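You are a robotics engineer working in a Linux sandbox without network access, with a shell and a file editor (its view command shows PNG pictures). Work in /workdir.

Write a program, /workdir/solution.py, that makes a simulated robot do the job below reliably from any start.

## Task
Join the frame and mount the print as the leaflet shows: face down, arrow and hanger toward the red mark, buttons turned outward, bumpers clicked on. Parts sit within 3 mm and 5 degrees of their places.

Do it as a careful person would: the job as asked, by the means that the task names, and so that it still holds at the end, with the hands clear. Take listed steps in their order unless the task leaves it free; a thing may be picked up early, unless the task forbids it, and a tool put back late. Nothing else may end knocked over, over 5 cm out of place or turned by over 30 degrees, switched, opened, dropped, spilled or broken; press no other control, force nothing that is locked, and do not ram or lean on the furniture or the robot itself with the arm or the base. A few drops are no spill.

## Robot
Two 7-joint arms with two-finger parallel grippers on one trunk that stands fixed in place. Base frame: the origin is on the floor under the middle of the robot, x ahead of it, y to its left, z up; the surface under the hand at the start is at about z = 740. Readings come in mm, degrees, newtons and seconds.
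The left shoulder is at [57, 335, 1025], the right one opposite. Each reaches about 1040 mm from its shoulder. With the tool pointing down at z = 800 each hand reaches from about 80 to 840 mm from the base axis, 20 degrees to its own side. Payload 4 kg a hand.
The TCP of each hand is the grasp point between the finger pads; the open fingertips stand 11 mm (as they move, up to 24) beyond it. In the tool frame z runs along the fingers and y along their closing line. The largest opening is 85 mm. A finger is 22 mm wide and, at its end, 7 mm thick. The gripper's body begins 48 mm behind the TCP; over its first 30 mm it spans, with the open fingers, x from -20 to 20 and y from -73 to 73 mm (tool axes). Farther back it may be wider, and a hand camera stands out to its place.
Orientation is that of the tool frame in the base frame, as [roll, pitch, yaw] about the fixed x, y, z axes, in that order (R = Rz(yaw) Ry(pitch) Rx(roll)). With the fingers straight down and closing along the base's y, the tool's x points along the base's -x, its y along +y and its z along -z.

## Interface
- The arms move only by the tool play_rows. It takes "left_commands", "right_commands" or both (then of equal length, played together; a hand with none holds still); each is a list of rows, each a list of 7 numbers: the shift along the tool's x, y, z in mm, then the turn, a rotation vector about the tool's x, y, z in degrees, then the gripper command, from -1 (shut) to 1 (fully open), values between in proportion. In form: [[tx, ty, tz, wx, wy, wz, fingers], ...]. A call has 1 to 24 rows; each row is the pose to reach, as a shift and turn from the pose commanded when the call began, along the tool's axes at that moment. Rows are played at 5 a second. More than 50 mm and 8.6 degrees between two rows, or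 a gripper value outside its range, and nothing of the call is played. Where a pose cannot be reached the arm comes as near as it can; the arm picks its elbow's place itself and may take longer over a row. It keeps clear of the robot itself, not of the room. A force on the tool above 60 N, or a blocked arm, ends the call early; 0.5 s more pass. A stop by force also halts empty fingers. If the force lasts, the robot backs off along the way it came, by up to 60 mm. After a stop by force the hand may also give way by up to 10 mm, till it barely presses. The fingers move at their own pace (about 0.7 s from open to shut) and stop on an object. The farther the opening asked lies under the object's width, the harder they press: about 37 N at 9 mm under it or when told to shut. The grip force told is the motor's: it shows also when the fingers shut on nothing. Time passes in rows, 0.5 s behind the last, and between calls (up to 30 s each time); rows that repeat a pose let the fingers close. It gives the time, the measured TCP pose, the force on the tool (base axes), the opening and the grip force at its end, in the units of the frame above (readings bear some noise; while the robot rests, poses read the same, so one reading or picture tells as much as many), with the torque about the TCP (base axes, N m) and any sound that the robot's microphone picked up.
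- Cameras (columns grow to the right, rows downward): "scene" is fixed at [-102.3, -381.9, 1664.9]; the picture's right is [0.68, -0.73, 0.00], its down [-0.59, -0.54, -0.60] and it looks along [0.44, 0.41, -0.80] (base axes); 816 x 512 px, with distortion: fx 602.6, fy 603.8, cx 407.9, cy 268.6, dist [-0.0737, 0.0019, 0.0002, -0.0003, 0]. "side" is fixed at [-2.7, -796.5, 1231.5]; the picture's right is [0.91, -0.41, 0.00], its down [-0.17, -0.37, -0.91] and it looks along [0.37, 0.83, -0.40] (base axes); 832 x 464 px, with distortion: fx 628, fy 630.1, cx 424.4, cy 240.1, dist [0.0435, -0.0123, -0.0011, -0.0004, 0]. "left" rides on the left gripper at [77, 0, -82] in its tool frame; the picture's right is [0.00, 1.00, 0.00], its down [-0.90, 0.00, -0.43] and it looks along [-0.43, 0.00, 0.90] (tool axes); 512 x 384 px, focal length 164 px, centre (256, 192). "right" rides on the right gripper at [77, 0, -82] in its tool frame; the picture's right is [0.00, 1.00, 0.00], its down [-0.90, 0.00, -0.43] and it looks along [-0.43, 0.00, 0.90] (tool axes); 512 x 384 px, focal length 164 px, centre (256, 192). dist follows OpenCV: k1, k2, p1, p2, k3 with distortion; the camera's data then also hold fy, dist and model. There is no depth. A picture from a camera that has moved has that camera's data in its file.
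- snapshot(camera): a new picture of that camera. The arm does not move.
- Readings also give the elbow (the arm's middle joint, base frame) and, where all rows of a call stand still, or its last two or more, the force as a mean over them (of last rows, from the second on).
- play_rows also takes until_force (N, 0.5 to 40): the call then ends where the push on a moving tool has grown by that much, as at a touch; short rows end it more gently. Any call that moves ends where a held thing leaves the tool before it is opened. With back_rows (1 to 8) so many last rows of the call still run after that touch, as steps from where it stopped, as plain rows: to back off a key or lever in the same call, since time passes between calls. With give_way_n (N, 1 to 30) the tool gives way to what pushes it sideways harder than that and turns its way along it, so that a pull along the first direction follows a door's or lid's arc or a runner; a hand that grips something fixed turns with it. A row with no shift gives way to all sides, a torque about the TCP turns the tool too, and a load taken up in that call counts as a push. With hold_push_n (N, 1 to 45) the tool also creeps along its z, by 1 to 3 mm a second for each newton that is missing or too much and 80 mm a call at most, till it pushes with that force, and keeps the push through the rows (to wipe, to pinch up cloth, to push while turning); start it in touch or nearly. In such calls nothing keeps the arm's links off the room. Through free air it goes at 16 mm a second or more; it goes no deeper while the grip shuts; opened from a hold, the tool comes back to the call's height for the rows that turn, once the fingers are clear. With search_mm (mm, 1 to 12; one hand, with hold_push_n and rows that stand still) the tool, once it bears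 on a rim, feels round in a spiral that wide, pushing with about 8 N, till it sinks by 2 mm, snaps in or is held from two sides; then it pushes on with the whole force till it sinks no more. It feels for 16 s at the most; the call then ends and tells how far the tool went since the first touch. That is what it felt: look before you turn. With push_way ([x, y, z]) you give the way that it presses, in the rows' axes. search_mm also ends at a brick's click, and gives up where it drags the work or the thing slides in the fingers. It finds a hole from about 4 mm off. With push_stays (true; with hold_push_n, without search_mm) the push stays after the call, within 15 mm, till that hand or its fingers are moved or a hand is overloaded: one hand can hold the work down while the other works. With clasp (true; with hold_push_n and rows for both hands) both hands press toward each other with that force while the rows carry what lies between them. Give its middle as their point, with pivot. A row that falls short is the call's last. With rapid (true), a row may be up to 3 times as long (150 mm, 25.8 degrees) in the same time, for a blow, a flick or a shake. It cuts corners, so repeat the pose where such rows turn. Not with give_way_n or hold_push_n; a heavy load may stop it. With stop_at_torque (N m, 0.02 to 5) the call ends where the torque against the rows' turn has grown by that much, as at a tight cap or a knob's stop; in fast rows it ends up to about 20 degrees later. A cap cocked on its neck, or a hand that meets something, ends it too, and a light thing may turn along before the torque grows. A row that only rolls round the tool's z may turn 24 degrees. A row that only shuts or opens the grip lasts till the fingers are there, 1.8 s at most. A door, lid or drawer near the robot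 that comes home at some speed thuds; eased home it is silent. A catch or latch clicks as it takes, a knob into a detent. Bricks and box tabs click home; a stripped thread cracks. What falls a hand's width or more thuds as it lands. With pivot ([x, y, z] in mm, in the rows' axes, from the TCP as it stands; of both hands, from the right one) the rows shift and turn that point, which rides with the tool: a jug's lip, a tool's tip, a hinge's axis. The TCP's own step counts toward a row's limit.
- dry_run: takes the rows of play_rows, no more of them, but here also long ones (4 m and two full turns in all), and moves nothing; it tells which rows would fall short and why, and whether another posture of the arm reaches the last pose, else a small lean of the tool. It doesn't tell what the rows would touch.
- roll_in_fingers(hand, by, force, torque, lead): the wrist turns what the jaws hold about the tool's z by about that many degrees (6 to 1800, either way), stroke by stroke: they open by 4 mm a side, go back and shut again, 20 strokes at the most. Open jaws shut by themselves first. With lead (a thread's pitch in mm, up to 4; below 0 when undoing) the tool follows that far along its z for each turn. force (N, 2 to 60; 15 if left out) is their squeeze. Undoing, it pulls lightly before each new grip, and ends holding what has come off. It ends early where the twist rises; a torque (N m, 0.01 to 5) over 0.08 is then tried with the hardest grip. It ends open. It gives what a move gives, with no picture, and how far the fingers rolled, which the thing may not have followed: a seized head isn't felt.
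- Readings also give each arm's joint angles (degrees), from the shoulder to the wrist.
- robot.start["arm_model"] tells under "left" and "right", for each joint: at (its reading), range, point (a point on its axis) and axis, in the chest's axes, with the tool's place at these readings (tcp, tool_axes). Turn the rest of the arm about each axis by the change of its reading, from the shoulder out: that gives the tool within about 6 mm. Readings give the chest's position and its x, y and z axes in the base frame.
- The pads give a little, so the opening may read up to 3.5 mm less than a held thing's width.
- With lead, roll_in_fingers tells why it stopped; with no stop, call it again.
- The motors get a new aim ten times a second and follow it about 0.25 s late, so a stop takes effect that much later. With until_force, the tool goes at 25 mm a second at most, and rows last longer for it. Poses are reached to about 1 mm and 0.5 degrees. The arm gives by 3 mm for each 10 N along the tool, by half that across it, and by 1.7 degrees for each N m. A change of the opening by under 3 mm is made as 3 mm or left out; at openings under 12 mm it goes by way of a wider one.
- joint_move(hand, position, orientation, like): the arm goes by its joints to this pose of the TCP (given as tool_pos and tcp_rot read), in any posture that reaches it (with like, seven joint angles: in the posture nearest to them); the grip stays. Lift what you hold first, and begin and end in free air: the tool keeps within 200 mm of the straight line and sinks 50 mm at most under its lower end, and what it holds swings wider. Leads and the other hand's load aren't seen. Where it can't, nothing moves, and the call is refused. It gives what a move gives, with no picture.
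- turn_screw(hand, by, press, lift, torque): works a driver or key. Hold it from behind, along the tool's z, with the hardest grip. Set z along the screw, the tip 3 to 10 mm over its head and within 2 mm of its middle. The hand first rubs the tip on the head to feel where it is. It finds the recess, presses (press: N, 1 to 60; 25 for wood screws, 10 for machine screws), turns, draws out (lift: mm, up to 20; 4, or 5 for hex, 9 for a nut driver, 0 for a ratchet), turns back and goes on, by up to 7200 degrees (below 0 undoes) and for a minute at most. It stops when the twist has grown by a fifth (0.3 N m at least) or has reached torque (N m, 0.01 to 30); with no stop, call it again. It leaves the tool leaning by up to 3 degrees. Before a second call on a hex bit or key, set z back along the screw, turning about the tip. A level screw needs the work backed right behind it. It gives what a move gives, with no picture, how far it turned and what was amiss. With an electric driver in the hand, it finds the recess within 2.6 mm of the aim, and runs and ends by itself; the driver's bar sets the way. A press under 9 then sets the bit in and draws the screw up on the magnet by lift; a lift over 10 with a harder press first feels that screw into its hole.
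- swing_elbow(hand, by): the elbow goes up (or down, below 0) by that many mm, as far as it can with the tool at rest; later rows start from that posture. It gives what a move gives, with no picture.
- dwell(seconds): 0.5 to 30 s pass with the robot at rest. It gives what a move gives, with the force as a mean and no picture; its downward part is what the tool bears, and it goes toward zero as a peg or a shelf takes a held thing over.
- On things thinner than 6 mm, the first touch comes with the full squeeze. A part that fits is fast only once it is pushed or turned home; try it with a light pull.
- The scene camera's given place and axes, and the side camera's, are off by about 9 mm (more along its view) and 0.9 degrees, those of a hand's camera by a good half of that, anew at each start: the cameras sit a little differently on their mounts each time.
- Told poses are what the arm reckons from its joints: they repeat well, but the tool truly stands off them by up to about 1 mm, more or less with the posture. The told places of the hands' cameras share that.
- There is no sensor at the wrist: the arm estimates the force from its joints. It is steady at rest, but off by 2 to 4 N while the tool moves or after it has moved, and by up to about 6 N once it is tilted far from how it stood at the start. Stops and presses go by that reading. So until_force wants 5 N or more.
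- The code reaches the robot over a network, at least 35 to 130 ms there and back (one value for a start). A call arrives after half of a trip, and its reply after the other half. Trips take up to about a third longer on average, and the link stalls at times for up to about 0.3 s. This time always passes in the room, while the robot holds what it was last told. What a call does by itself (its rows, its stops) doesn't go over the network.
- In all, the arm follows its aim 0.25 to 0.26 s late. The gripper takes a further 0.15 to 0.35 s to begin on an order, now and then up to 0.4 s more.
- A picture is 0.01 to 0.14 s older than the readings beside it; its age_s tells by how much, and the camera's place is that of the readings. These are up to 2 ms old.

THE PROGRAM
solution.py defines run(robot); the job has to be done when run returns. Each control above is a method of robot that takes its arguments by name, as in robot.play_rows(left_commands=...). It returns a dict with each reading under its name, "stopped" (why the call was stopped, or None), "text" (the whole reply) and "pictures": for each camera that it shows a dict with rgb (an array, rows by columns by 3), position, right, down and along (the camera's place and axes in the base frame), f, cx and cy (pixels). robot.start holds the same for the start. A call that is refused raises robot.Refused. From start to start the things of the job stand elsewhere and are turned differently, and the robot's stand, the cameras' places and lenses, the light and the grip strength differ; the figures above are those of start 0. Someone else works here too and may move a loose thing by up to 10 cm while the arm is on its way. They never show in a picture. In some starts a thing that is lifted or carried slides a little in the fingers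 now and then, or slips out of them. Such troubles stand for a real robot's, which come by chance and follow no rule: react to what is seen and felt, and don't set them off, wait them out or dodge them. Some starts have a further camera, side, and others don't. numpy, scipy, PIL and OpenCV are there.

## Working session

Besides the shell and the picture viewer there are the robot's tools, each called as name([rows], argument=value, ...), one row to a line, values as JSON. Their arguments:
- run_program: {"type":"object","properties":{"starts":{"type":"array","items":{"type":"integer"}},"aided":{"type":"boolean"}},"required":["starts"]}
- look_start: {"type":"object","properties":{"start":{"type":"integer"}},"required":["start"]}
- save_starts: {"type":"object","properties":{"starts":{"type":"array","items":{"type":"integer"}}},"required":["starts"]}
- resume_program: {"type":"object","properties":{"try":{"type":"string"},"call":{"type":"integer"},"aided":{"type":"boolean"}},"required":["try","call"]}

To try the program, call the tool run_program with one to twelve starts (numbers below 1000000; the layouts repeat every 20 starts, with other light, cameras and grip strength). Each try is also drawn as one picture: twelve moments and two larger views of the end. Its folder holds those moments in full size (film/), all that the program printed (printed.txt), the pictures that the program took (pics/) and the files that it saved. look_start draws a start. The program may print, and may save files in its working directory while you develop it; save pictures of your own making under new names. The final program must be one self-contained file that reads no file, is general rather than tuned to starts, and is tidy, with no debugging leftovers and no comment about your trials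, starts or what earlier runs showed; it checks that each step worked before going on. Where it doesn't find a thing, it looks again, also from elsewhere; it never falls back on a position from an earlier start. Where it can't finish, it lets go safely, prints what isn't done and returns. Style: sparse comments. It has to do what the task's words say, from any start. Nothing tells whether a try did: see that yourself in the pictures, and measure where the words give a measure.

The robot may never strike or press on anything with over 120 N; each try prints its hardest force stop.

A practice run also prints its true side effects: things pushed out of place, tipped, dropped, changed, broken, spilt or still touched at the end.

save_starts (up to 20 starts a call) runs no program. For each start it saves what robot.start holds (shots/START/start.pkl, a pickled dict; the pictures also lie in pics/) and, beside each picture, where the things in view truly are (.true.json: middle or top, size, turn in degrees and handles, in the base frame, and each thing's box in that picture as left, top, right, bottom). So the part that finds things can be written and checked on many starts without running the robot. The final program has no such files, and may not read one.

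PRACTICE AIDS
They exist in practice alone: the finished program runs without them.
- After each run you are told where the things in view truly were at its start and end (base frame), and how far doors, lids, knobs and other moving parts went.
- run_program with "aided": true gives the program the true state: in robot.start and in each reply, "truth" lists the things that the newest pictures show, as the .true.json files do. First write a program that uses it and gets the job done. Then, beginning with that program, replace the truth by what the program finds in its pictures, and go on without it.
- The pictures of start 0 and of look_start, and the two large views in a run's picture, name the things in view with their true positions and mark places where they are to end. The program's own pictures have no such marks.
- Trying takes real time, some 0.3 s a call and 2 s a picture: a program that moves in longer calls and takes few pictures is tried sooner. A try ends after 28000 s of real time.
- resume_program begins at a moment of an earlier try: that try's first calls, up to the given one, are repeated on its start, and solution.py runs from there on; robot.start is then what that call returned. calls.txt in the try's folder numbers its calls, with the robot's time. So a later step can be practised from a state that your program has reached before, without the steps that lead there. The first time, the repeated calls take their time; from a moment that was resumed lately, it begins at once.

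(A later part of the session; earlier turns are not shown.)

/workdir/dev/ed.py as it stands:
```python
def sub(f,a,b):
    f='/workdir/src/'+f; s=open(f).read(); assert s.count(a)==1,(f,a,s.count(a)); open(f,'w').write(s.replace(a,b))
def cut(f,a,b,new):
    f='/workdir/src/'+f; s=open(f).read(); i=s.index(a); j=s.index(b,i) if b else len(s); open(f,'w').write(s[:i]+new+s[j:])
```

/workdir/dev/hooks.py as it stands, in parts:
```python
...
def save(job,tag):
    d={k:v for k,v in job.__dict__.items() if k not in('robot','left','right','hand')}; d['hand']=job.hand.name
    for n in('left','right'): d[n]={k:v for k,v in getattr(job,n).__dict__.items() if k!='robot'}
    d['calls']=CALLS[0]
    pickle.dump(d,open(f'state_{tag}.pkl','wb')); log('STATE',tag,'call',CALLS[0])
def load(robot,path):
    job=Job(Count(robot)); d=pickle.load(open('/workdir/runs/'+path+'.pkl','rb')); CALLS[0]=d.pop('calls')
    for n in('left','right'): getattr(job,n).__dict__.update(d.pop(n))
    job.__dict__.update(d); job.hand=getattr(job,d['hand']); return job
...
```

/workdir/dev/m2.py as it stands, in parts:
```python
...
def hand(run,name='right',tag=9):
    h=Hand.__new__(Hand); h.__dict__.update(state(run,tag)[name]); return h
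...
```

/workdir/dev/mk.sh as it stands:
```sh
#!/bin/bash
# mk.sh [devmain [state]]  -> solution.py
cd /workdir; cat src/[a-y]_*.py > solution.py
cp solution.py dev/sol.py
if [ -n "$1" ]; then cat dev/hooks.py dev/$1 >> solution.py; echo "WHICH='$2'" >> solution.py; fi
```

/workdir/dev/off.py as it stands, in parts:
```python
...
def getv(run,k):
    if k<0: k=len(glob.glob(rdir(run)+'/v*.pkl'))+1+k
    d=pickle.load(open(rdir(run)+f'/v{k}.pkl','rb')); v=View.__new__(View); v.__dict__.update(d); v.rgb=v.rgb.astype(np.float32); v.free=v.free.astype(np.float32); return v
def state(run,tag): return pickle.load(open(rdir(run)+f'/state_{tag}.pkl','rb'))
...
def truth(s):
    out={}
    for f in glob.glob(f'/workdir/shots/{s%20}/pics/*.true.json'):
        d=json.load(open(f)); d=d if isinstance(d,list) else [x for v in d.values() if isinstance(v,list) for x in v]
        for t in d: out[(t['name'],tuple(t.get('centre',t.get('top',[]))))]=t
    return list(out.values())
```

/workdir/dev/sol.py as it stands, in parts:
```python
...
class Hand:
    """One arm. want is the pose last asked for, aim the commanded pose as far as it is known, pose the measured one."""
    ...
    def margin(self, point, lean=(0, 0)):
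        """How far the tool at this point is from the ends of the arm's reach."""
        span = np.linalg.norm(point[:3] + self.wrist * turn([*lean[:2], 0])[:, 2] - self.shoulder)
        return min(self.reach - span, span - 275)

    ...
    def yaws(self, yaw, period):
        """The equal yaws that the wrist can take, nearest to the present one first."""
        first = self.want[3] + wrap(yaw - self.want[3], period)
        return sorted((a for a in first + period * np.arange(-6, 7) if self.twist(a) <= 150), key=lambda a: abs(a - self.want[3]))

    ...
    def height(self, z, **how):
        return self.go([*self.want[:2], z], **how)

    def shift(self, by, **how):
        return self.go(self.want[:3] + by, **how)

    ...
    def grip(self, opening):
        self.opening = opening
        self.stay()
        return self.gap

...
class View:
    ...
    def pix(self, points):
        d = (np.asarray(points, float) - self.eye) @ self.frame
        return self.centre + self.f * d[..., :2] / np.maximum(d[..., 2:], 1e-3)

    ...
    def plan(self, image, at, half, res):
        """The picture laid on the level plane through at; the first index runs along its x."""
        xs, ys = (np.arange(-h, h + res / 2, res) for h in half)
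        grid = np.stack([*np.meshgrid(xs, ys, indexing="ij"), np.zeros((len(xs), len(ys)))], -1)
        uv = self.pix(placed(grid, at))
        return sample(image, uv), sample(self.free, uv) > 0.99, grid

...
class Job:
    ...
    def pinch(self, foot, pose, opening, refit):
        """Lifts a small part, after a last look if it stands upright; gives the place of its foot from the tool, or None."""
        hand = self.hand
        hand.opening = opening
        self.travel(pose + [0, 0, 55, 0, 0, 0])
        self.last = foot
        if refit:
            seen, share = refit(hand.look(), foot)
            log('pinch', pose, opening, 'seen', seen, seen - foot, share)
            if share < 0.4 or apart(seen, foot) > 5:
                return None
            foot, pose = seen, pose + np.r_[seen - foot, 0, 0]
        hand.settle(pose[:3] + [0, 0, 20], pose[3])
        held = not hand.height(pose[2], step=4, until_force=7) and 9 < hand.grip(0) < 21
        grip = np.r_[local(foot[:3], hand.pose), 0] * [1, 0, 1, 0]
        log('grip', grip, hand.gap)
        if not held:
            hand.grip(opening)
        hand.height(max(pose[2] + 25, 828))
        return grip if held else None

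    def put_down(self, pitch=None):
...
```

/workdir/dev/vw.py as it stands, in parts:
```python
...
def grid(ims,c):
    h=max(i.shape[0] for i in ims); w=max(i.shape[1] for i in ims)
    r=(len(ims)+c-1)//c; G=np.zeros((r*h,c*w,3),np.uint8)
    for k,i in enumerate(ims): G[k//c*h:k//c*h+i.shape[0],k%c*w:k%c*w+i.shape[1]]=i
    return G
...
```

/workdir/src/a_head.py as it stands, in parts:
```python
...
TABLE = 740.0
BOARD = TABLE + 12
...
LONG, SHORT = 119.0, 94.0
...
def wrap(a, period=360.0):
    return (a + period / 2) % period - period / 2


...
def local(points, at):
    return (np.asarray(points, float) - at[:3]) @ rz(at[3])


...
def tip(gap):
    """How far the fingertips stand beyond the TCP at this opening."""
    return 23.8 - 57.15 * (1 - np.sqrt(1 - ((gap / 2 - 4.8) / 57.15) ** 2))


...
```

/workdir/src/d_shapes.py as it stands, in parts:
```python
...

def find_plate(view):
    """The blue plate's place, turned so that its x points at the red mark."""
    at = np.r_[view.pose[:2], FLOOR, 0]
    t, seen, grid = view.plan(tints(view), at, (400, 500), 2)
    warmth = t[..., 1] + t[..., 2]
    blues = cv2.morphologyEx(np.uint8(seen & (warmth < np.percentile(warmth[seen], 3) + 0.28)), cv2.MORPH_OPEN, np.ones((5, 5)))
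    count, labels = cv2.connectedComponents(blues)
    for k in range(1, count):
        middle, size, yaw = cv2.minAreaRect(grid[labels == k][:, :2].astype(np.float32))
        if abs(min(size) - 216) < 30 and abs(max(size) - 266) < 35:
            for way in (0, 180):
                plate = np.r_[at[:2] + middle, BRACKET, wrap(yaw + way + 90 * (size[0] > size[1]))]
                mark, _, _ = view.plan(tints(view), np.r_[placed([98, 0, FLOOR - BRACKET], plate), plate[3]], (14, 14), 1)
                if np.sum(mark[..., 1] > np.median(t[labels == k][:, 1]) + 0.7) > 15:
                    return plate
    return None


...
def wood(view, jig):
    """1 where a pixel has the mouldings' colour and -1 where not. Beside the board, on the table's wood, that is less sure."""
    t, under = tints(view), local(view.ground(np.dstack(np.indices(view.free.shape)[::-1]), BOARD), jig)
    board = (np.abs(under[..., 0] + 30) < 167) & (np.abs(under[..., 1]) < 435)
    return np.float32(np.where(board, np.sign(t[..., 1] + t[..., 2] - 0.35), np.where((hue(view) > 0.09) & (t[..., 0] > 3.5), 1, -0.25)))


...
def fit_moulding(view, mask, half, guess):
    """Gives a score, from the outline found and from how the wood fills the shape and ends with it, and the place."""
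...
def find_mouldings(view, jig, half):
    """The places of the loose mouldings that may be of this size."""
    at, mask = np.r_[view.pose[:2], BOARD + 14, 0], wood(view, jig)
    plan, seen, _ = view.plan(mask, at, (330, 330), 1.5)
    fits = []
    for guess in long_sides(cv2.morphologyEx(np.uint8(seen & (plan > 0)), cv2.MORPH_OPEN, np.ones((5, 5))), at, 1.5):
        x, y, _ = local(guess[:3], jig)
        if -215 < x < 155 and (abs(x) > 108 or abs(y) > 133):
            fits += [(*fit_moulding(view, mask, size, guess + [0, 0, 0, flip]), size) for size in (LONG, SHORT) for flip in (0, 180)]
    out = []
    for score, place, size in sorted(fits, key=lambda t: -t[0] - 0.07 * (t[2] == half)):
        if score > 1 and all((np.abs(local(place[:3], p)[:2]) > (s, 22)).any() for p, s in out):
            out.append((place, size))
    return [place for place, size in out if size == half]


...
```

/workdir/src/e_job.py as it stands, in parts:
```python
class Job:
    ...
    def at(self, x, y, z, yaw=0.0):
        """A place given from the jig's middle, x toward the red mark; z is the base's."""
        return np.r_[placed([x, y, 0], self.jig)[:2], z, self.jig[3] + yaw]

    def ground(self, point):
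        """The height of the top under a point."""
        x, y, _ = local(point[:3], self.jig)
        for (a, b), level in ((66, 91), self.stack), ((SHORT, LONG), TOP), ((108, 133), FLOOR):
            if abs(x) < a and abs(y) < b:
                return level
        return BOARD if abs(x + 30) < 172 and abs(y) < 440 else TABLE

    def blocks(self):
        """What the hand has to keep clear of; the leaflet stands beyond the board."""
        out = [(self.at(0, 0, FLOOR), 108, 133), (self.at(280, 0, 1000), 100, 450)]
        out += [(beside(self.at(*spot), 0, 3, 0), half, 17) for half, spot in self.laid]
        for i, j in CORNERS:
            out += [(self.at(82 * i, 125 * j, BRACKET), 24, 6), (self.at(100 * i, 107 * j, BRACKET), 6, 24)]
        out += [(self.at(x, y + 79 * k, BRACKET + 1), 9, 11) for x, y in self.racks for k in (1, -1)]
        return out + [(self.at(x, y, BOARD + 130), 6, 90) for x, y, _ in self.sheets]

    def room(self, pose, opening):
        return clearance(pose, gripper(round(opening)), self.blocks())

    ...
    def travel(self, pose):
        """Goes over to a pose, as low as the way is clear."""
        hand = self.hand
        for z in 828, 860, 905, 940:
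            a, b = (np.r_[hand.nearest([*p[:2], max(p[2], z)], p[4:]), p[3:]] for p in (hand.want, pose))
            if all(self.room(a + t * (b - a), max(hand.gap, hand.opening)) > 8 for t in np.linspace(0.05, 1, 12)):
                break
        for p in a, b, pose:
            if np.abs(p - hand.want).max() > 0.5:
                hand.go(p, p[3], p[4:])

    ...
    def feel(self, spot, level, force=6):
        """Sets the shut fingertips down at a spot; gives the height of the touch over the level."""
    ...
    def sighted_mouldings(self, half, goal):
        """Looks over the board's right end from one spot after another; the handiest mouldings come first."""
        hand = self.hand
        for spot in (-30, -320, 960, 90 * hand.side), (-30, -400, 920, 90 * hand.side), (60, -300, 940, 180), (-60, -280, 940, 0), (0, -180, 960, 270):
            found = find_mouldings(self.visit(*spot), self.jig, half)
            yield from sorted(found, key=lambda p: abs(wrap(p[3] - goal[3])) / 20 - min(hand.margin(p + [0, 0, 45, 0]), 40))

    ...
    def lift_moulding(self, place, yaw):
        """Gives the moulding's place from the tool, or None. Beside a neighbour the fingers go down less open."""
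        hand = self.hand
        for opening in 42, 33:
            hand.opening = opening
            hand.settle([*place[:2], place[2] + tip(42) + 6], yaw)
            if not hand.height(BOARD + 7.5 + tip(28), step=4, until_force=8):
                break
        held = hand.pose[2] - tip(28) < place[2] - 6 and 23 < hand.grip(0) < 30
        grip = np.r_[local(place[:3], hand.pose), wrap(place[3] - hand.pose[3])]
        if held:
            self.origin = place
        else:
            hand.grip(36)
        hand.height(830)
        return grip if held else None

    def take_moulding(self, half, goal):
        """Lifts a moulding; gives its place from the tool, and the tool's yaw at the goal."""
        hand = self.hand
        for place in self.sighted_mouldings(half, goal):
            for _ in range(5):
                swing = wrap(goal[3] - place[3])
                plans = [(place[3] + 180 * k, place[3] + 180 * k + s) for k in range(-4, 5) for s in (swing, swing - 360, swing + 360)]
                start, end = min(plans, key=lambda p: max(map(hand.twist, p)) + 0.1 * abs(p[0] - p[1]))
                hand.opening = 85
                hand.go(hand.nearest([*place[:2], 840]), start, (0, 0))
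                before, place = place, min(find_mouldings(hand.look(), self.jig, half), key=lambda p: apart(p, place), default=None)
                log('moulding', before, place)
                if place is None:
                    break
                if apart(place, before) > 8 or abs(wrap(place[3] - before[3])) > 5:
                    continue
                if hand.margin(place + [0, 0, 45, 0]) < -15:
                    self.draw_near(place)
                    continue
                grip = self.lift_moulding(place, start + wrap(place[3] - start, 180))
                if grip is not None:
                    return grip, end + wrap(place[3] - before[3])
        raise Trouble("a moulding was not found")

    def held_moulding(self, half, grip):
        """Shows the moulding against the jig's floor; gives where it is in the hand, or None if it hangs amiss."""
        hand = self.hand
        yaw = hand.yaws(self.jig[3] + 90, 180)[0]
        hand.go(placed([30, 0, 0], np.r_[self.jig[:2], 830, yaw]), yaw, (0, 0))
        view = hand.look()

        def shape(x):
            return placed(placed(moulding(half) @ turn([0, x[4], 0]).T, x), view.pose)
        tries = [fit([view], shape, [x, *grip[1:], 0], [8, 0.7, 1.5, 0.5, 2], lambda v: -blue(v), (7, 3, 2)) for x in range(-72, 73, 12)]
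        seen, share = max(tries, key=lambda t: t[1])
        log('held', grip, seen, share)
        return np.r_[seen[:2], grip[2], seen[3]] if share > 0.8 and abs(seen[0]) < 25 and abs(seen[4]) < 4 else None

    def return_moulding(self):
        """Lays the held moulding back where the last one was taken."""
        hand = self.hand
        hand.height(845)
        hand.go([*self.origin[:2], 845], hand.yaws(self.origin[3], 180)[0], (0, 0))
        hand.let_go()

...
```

View /workdir/view/a.png

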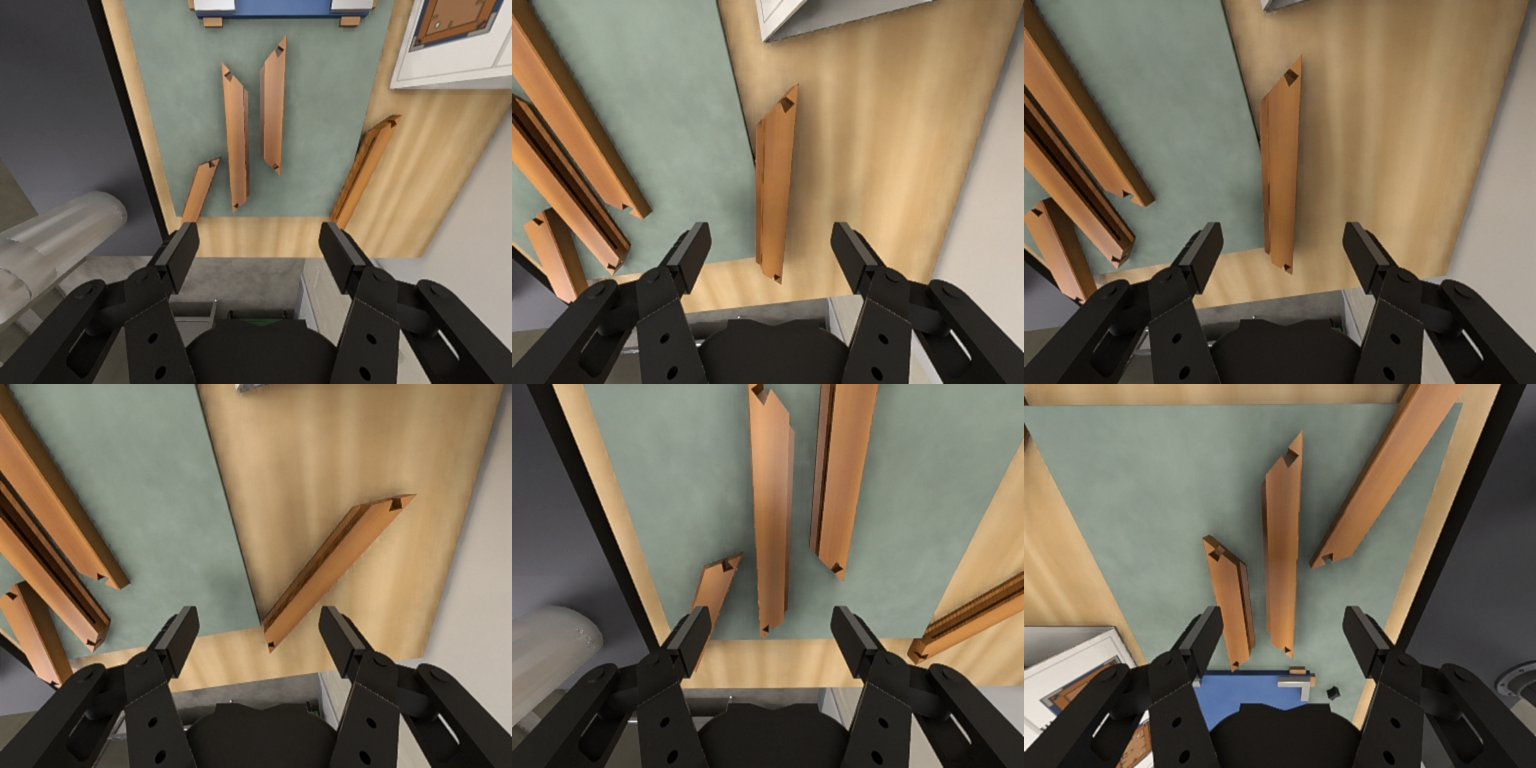

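```bash
cd /workdir/dev; cat > a_.py <<'E'
from off import *
J={0:(417,50),2:(417,50),9:(417,50),11:(417,50),1:(467,50),13:(467,50),16:(467,50),17:(467,50),19:(467,50),3:(417,150),4:(417,150),5:(467,0),7:(467,0),14:(467,0),18:(467,0),6:(467,-50),8:(467,150),10:(467,150),12:(467,100),15:(417,100)}
for s in range(20):
    T=truth(s)
    if s==0: print(sorted({t['name'] for t in T})); print([t for t in T if 'leaf' in t['name'] or 'table' in t['name'] or 'bench' in t['name']])
    print(s,[(np.round(np.array(t['centre'])-[*J[s],0]).astype(int).tolist(),t.get('size'),t.get('yaw')) for t in T if 'leaf' in t['name']])
E
python3 a_.py; cat md.py m4.py
```

```text
['acrylic sheet', 'butterfly key', 'buttoned back', 'large window mount', 'long moulding', 'river print', 'short moulding', 'upper left frame button', 'upper right frame button', 'wall bumper']
[]
0 []
1 []
2 []
3 []
4 []
5 []
6 []
7 []
8 []
9 []
10 []
11 []
12 []
13 []
14 []
15 []
16 []
17 []
18 []
19 []
from off import *
import re,os
from PIL import Image
def views(run):
    d=rdir(run); L=open(d+'/log.txt').read().split('\n'); st=state(run,9); out=[]; on=False
    G={n:st[n].get('gain') for n in('left','right')}
    bal=G['left'] is None
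    if bal: G={'right':balance(getv(run,2),st['jig']),'left':balance(getv(run,7),st['jig'])}
    for l in L:
        if l.startswith('STATE 9'): on=True
        if l.startswith('STATE 8'): break
        if on and l.startswith('VIEW'):
            k,n=int(l.split()[1]),l.split()[2]; v=getv(run,k)
            if local(v.pose[:3],st['jig'])[1]>-100: continue
            P=[p for p in sorted(glob.glob(d+'/pics/*.png')) if '/000_' not in p]
            r=v.rgb if bal else np.float32(Image.open(P[k-1]).convert('RGB'))
            assert np.median(abs(balanced(r,np.ones(3) if bal else G[n])-v.rgb))<2
            v.rgb=balanced(r,G[n]); out.append((k,v))
    return st['jig'],out
def true(s): return {tuple(t['centre']):(LONG if t['name'][0]=='l' else SHORT,np.r_[t['centre'],t['yaw']]) for t in truth(s) if 'moulding' in t['name']}.values()
RUNS=[(40,s) for s in (22,24,25,26,28,29,31,35,37,43,77,80)]+[(33,s) for s in (21,23,30,32)]
if __name__=='__main__':
  import sys
  for run in RUNS[int(sys.argv[1])::2]:
    jig,V=views(run); T=true(run[1])
    for k,v in V:
        t0=time.time(); F=find_mouldings(v,jig,LONG)+find_mouldings(v,jig,SHORT); s=''
        for h,p,sc in F:
            H,P=min(T,key=lambda t:apart(t[1],p)); e=local(p[:3],P); 
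            ok=H==h and abs(e[0])<2.5 and abs(abs(e[1])-3)<2.5 and abs(wrap(p[3]-P[3]))<1.5
            s+=f' {"L" if h==LONG else "s"}{sc:.2f}'+('' if ok else f'({"L" if H==LONG else "s"} {e[0]:.0f},{e[1]:.0f},{wrap(p[3]-P[3]):.0f})')
        print(run[1],k,round(v.pose[2]),'%.0fs'%(time.time()-t0),s,flush=True)
from md import *
import sys
ims=[]
for s,k in eval(sys.argv[1]):
    jig,V=views((40,s)); v=dict(V)[k]
    im=raw(v).copy(); m=(wood(v,jig)>0)&(v.free>0); im2=im.copy(); im2[m]=(255,0,255); im2[v.free==0]//=2
    for h,p,sc in find_mouldings(v,jig,LONG)+find_mouldings(v,jig,SHORT):
        P=placed(moulding(h),p); draw(v,[P[hull(v,P)]],1,(0,255,255),im2); cv2.putText(im2,'%.2f'%sc,tuple(v.pix(p[:3]).astype(int)),0,.5,(255,255,0))
    ims+=[im,im2]
vw.save('a',vw.grid(ims,4))
```

```bash
cd /workdir/dev; cat > a_.py <<'E'
from off import *
ims=[]
for s in (15,6,8,5,1,0):
    st=pickle.load(open(f'../shots/{s}/start.pkl','rb')); p=st['pictures']['scene']
    im=vw.top(p,600,0,740,1400,700,0.55).copy()
    ims.append(im)
vw.save('a',vw.grid(ims,2))
E
python3 a_.py
```

```text
(no output)
```

View /workdir/view/a.png

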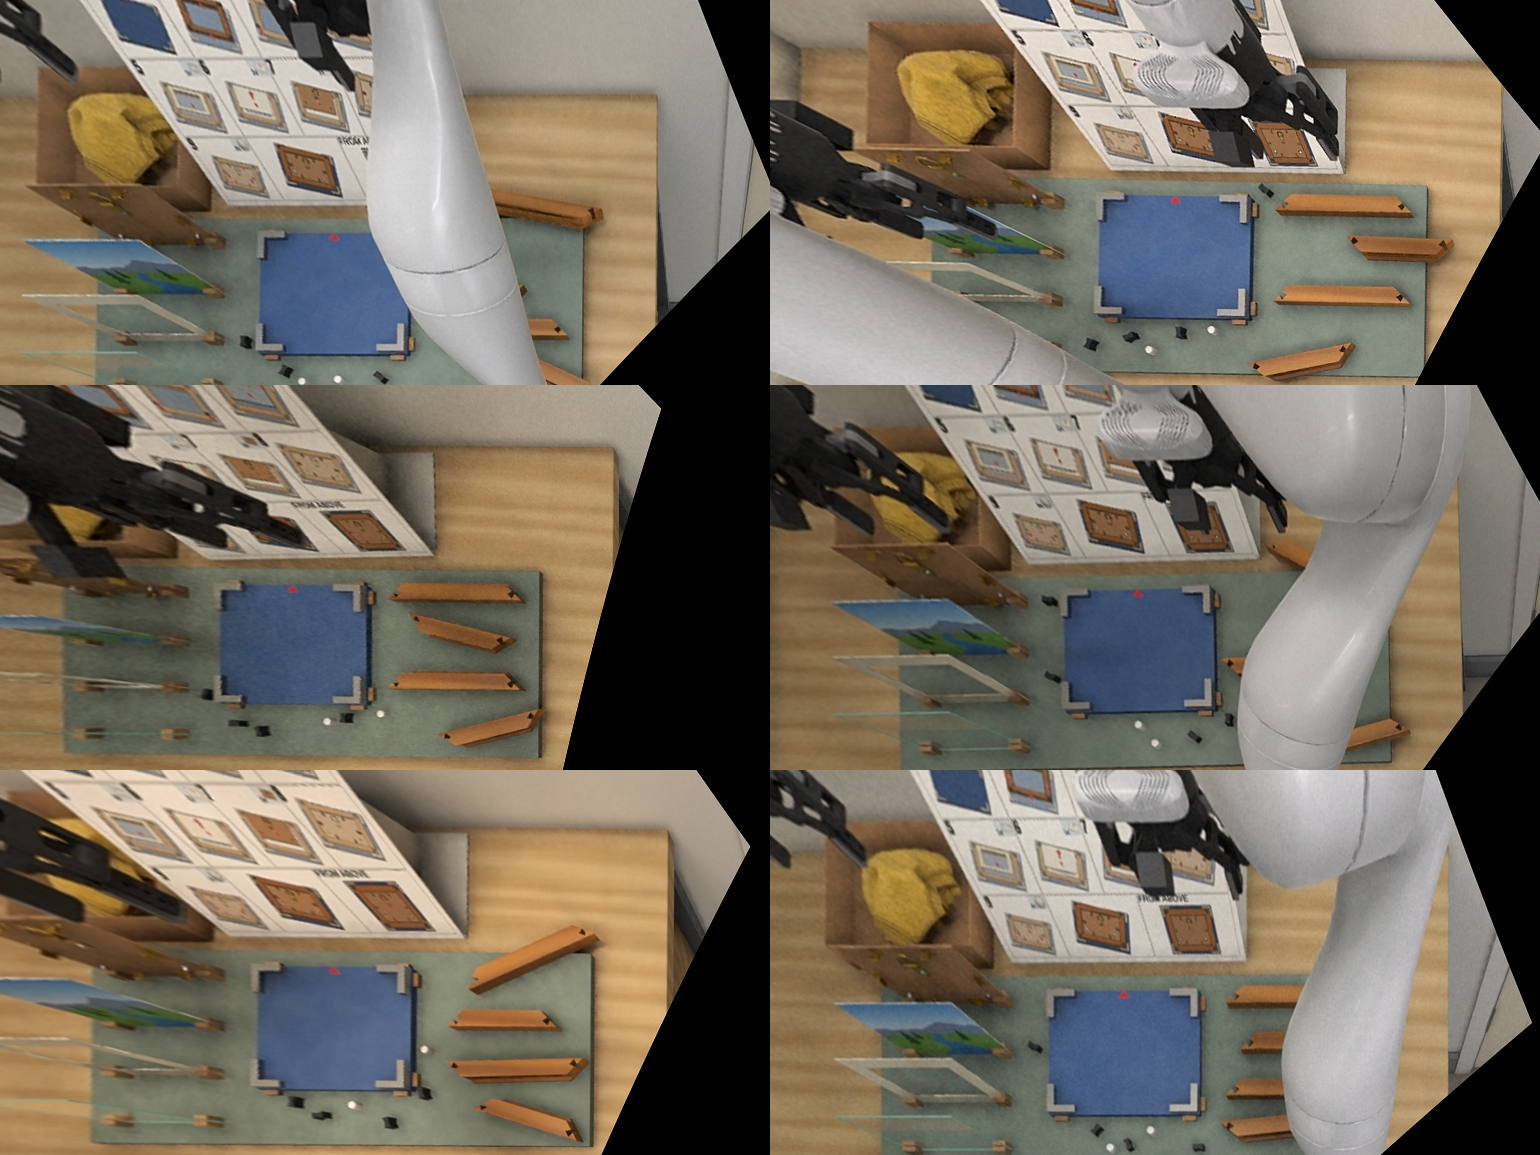

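```bash
cd /workdir; grep -h '^held' runs/04[0-3]_*/log.txt | python3 -c "
import sys,re,numpy as np
A=[]
for l in sys.stdin:
    n=[float(x) for x in re.findall(r'-?\d+\.?\d*(?:e[-+]\d+)?',l)]
    A.append(n)
A=np.array(A); print(len(A))
np.set_printoptions(precision=2,suppress=True,linewidth=200)
for nm,c in (('dz',A[:,6]-A[:,2]),('pitch',A[:,8]),('x',A[:,4]),('share',A[:,9])): print(nm,np.percentile(c,[0,2,10,50,90,98,100]))
print(A[np.abs(A[:,8])>0.8])
"; grep -l . runs/04[0-3]_*/log.txt | while read f; do grep -H '^moulding' $f | awk -v f=$f '{print}' | tail -0; done; grep -n 'held' runs/040_start{25,37,77}/log.txt runs/041_start35/log.txt | cut -c1-200
```

```text
73
dz [-3.19 -2.55 -0.16  0.84  1.35  1.89  2.47]
pitch [-1.16 -0.9  -0.46  0.16  0.71  1.19  1.82]
x [-1.37 -1.12 -0.62  0.33  1.28  1.93  2.02]
share [0.87 0.89 0.92 0.94 1.   1.   1.  ]
[[   0.25   -0.    -12.    179.85    1.96   -0.04  -15.19  180.06   -1.16    0.98]
 [   0.     -0.4   -13.2  -179.73   -0.32   -0.55  -11.03 -179.58    1.82    0.87]
 [   0.04   -0.42  -12.4   179.97   -0.26   -0.7    -9.93  180.26    1.34    0.87]
 [  -0.3     0.19  -11.5     0.02    0.33   -0.12  -11.04   -0.01    0.87    0.93]
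 [   0.19    0.27  -12.1   179.94    1.9     0.32  -11.64  180.24   -0.86    0.93]
 [  -0.28    0.07  -11.7   179.87   -0.66   -0.21  -14.54  180.08   -0.94    0.98]
 [  -0.45    0.23  -12.3     0.01    0.03    0.39  -14.4    -0.18    0.98    0.97]
 [  -0.05    0.04  -11.6   179.78   -0.08    0.86  -10.86  179.76    1.01    0.94]]
runs/040_start25/log.txt:89:held [ -0.21 0.58 -11.1 179.87] [ 0.57 -0.04 -9.98 180. -0.1 ] 0.9238095238095239
runs/040_start25/log.txt:117:held [ -0.22 0.51 -11.1 -0.03] [ 0.28 -0.26 -9.98 -0.07 0.19] 0.9238095238095239
runs/040_start25/log.txt:142:held [ 0.25 -0.02 -12.4 -0.02] [ 0.45 -0.12 -11.02 -0.03 0.36] 0.9575757575757575
runs/040_start25/log.txt:166:held [ -0.07 0.33 -11.9 -179.86] [ -0.56 0.17 -10.54 -179.94 0.21] 0.9397590361445783
runs/040_start37/log.txt:69:held [ 0.54 0.39 -11.5 179.78] [ 1.12 0.5 -10.72 180. -0.29] 0.9405940594059405
runs/040_start77/log.txt:68:held [ -0.27 -0.1 -11.4 179.85] [ -0.07 0.18 -11.4 180.01 -0.52] 0.9359605911330049
runs/040_start77/log.txt:97:held [ -0.1 0.02 -11.2 0.13] [ -0.78 -0.28 -11.4 -0.03 0.27] 0.9326923076923077
runs/040_start77/log.txt:122:held [ 0.17 -0.47 -11.5 0.05] [ 1.82 -0.3 -10.54 -0.11 0.32] 0.9852941176470589
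runs/040_start77/log.txt:145:held [ -0.13 -0.23 -11.4 179.93] [ 0.63 -0.14 -11.67 179.97 0.53] 0.9714285714285714
runs/041_start35/log.txt:69:held [ 0.04 -0.42 -12.4 179.97] [ -0.26 -0.7 -9.93 180.26 1.34] 0.8701923076923077
runs/041_start35/log.txt:98:held [ -0.3 0.19 -11.5 0.02] [ 0.33 -0.12 -11.04 -0.01 0.87] 0.9326923076923077
runs/041_start35/log.txt:125:held [ -0.66 -0.17 -11.4 0.01] [ -0.32 0.02 -10.36 -0.07 -0.47] 0.9463087248322147
```

```bash
cd /workdir/dev; cat > e_.py <<'E'
from ed import *
sub('d_shapes.py','''        x, y, _ = local(guess[:3], jig)
        if -215 < x < 155 and (abs(x) > 108 or abs(y) > 133):
            fits += [(*fit_moulding(view, mask, size, guess + [0, 0, 0, flip]), size) for size in (LONG, SHORT) for flip in (0, 180)]
''','''        x, y, _ = local(guess[:3], jig)
        if -240 < x < (155 if y > -230 else 300) and (abs(x) > 108 or abs(y) > 133):
            levels = [BOARD] * on_board(x, y, 15) + [TABLE] * (not on_board(x, y, -15))
            for level, size, flip in product(levels, (LONG, SHORT), (0, 180)):
                top = np.r_[view.ground(view.pix(guess[:3]), level + 19), guess[3] + flip]
                fits.append((*fit_moulding(view, mask, size, top), size))
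''')
sub('d_shapes.py','''    board = (np.abs(under[..., 0] + 30) < 167) & (np.abs(under[..., 1]) < 435)
''','''    board = on_board(under[..., 0], under[..., 1], -5)
''')
sub('d_shapes.py','''def find_plate(view):''','''def on_board(x, y, margin=0):
    return (np.abs(x + 30) < 172 + margin) & (np.abs(y) < 440 + margin)


def find_plate(view):''')
sub('d_shapes.py','''levels = [BOARD] * on_board(x, y, 15) + [TABLE] * (not on_board(x, y, -15))''','''levels = [BOARD] if on_board(x, y, -15) else [BOARD, TABLE] if on_board(x, y, 25) else [TABLE]''')
sub('e_job.py','''return BOARD if abs(x + 30) < 172 and abs(y) < 440 else TABLE''','''return BOARD if on_board(x, y) else TABLE''')
sub('e_job.py','''(self.at(280, 0, 1000), 100, 450)''','''(self.at(280, 70, 1000), 100, 380)''')
sub('e_job.py','''hand.height(BOARD + 7.5 + tip(28), step=4''','''hand.height(place[2] - 11.5 + tip(28), step=4''')
sub('e_job.py','''        if held:
            self.origin = place
        else:
            hand.grip(36)
''','''        if not held:
            hand.grip(36)
        elif self.origin is None or self.ground(place) == BOARD:
            self.origin = place
''')
sub('e_job.py','''abs(seen[4]) < 4 else''','''abs(seen[4]) < 2.7 else''')
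sub('e_job.py','''"""Lays the held moulding back where the last one was taken."""''','''"""Lays the held moulding down where one was last taken from the board."""''')
sub('e_job.py','''            yield from sorted(found, key=lambda p: abs(wrap(p[3] - goal[3])) / 20 - min(hand.margin(p + [0, 0, 45, 0]), 40))''',
'''            yield from sorted(found, key=lambda p: abs(wrap(p[3] - goal[3])) / 20 - min(hand.margin(p + [0, 0, 45, 0]), 40) - self.ground(p))''')
sub('e_job.py','''                swing = wrap(goal[3] - place[3])
                plans = [(place[3] + 180 * k, place[3] + 180 * k + s) for k in range(-4, 5) for s in (swing, swing - 360, swing + 360)]
                start, end = min(plans, key=lambda p: max(map(hand.twist, p)) + 0.1 * abs(p[0] - p[1]))
''','''                plans = [(a, b) for a in hand.yaws(place[3], 180) for b in hand.yaws(a + goal[3] - place[3], 360)]
                start, end = min(plans, key=lambda p: max(map(hand.twist, p)) + 0.1 * abs(p[0] - p[1])
                                 - 3 * min(self.room(np.r_[place[:2], 840, p[0], 0, 0], 85), 0))
''')
E
python3 e_.py; ./mk.sh
cat > a_.py <<'E'
from off import *
class Rb: start=pickle.load(open(f'../shots/0/start.pkl','rb'))
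for n in 'left','right':
    h=Hand(Rb,n)
    bad=[(p,g) for p in range(0,360,2) for g in range(0,360,30) if not [(a,b) for a in h.yaws(p,180) for b in h.yaws(a+g-p,360)]]
    print(n,len(bad),bad[:10])
r=(43,35); st=state(r,9)
for k in range(18,31):
    v=getv(r,k); t=time.time(); print(k,v.pose[:4],[p for p in find_mouldings(v,st['jig'],LONG)],round(time.time()-t,1))
E
python3 a_.py
```

```text
left 120 [(106, 300), (106, 330), (108, 300), (108, 330), (110, 300), (110, 330), (112, 300), (112, 330), (114, 300), (114, 330)]
right 120 [(16, 210), (16, 240), (18, 210), (18, 240), (20, 210), (20, 240), (22, 210), (22, 240), (24, 210), (24, 240)]
18 [ 387.43 -220.5   959.1   -89.9 ] [array([ 579.02, -260.22,  759.  ,   80.07]), array([ 351.85, -199.43,  771.  ,  -90.06])] 0.9
19 [ 571.53 -238.47  839.43 -100.6 ] [array([ 409.53, -123.48,  771.  ,   90.82]), array([ 351.29, -226.73,  771.  ,   89.37]), array([ 572.51, -259.07,  771.  ,   77.78])] 0.9
20 [ 572.69 -258.72  839.4  -102.  ] [array([ 409.35, -123.2 ,  771.  ,   90.86]), array([ 351.28, -236.27,  771.  ,   89.49]), array([ 572.53, -261.25,  771.  ,   77.66])] 1.1
21 [ 572.81 -261.13  839.2  -102.4 ] [array([ 635.36, -291.97,  759.  ,   46.21]), array([ 351.28, -236.72,  771.  ,   89.51])] 0.7
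22 [ 351.57 -236.89  838.7   -90.8 ] [array([ 352.29, -199.54,  771.  ,  270.01]), array([ 625.33, -300.25,  759.  , -132.26])] 0.7
23 [ 353.17 -199.6   839.1  -269.9 ] [array([ 351.99, -200.76,  771.  ,  -90.06])] 0.6
24 [ 417.42  130.2   829.   -269.9 ] [] 0.0
25 [ 388.88 -219.94  959.53  -90.1 ] [array([ 635.44, -292.39,  759.  ,   46.4 ])] 0.7
26 [ 388.98 -299.54  919.93  -90.1 ] [array([ 636.46, -291.18,  759.  ,   46.07])] 0.9
27 [ 478.26 -200.    939.53 -179.7 ] [array([ 636.13, -291.  ,  759.  ,   45.76]), array([ 259.48, -314.01,  771.  ,   65.98])] 0.7
28 [ 304.84 -309.34  839.4  -114.3 ] [] 0.3
29 [ 358.34 -180.54  939.33   -0.  ] [array([ 638.2 , -292.44,  759.  ,   46.28])] 0.6
30 [417.94 -80.4  959.3  -89.8 ] [] 0.2
```

```bash
cd /workdir/dev; cat > e_.py <<'E'
from ed import *
sub('e_job.py','''                plans = [(a, b) for a in hand.yaws(place[3], 180) for b in hand.yaws(a + goal[3] - place[3], 360)]
                start, end = min(plans, key=lambda p: max(map(hand.twist, p)) + 0.1 * abs(p[0] - p[1])
                                 - 3 * min(self.room(np.r_[place[:2], 840, p[0], 0, 0], 85), 0))
''','''                start, end = self.plan_turn(place, goal)
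''')
sub('e_job.py','''    def take_moulding(self, half, goal):''','''    def plan_turn(self, place, goal):
        """The tool's yaws for taking a moulding and for laying it, within the wrist's range and clear of the leaflet."""
        hand = self.hand

        def cost(plan):
            twist, room = max(map(hand.twist, plan)), self.room(np.r_[place[:2], 840, plan[0], 0, 0], 85)
            return max(twist, 150), twist + 0.1 * abs(plan[0] - plan[1]) - 3 * min(room, 0)
        return min(((a, a + wrap(goal[3] - place[3]) + k) for a in hand.yaws(place[3], 180) for k in (0, 360, -360)), key=cost)

    def take_moulding(self, half, goal):''')
sub('e_job.py','''        hand = self.hand
        for opening in 42, 33:
''','''        hand = self.hand
        if self.ground(place) == TABLE:
            place[2] = TABLE + 24 + self.feel(place, TABLE + 24)
            hand.shift([0, 0, 12])
        for opening in 42, 33:
''')
E
python3 e_.py; ./mk.sh t6.py; cat t6.py
```

```text
def run(robot):
    job=Job(Count(robot)); job.survey(); save(job,9); job.lay_frame(); save(job,8); job.park(job.hand)
```

resume_program(try="043_start35", call=0)

```text
refused: call: 1 to 132 in that try
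```

```bash
cd /workdir/dev; ./mk.sh none.py
```

```text
(no output)
```

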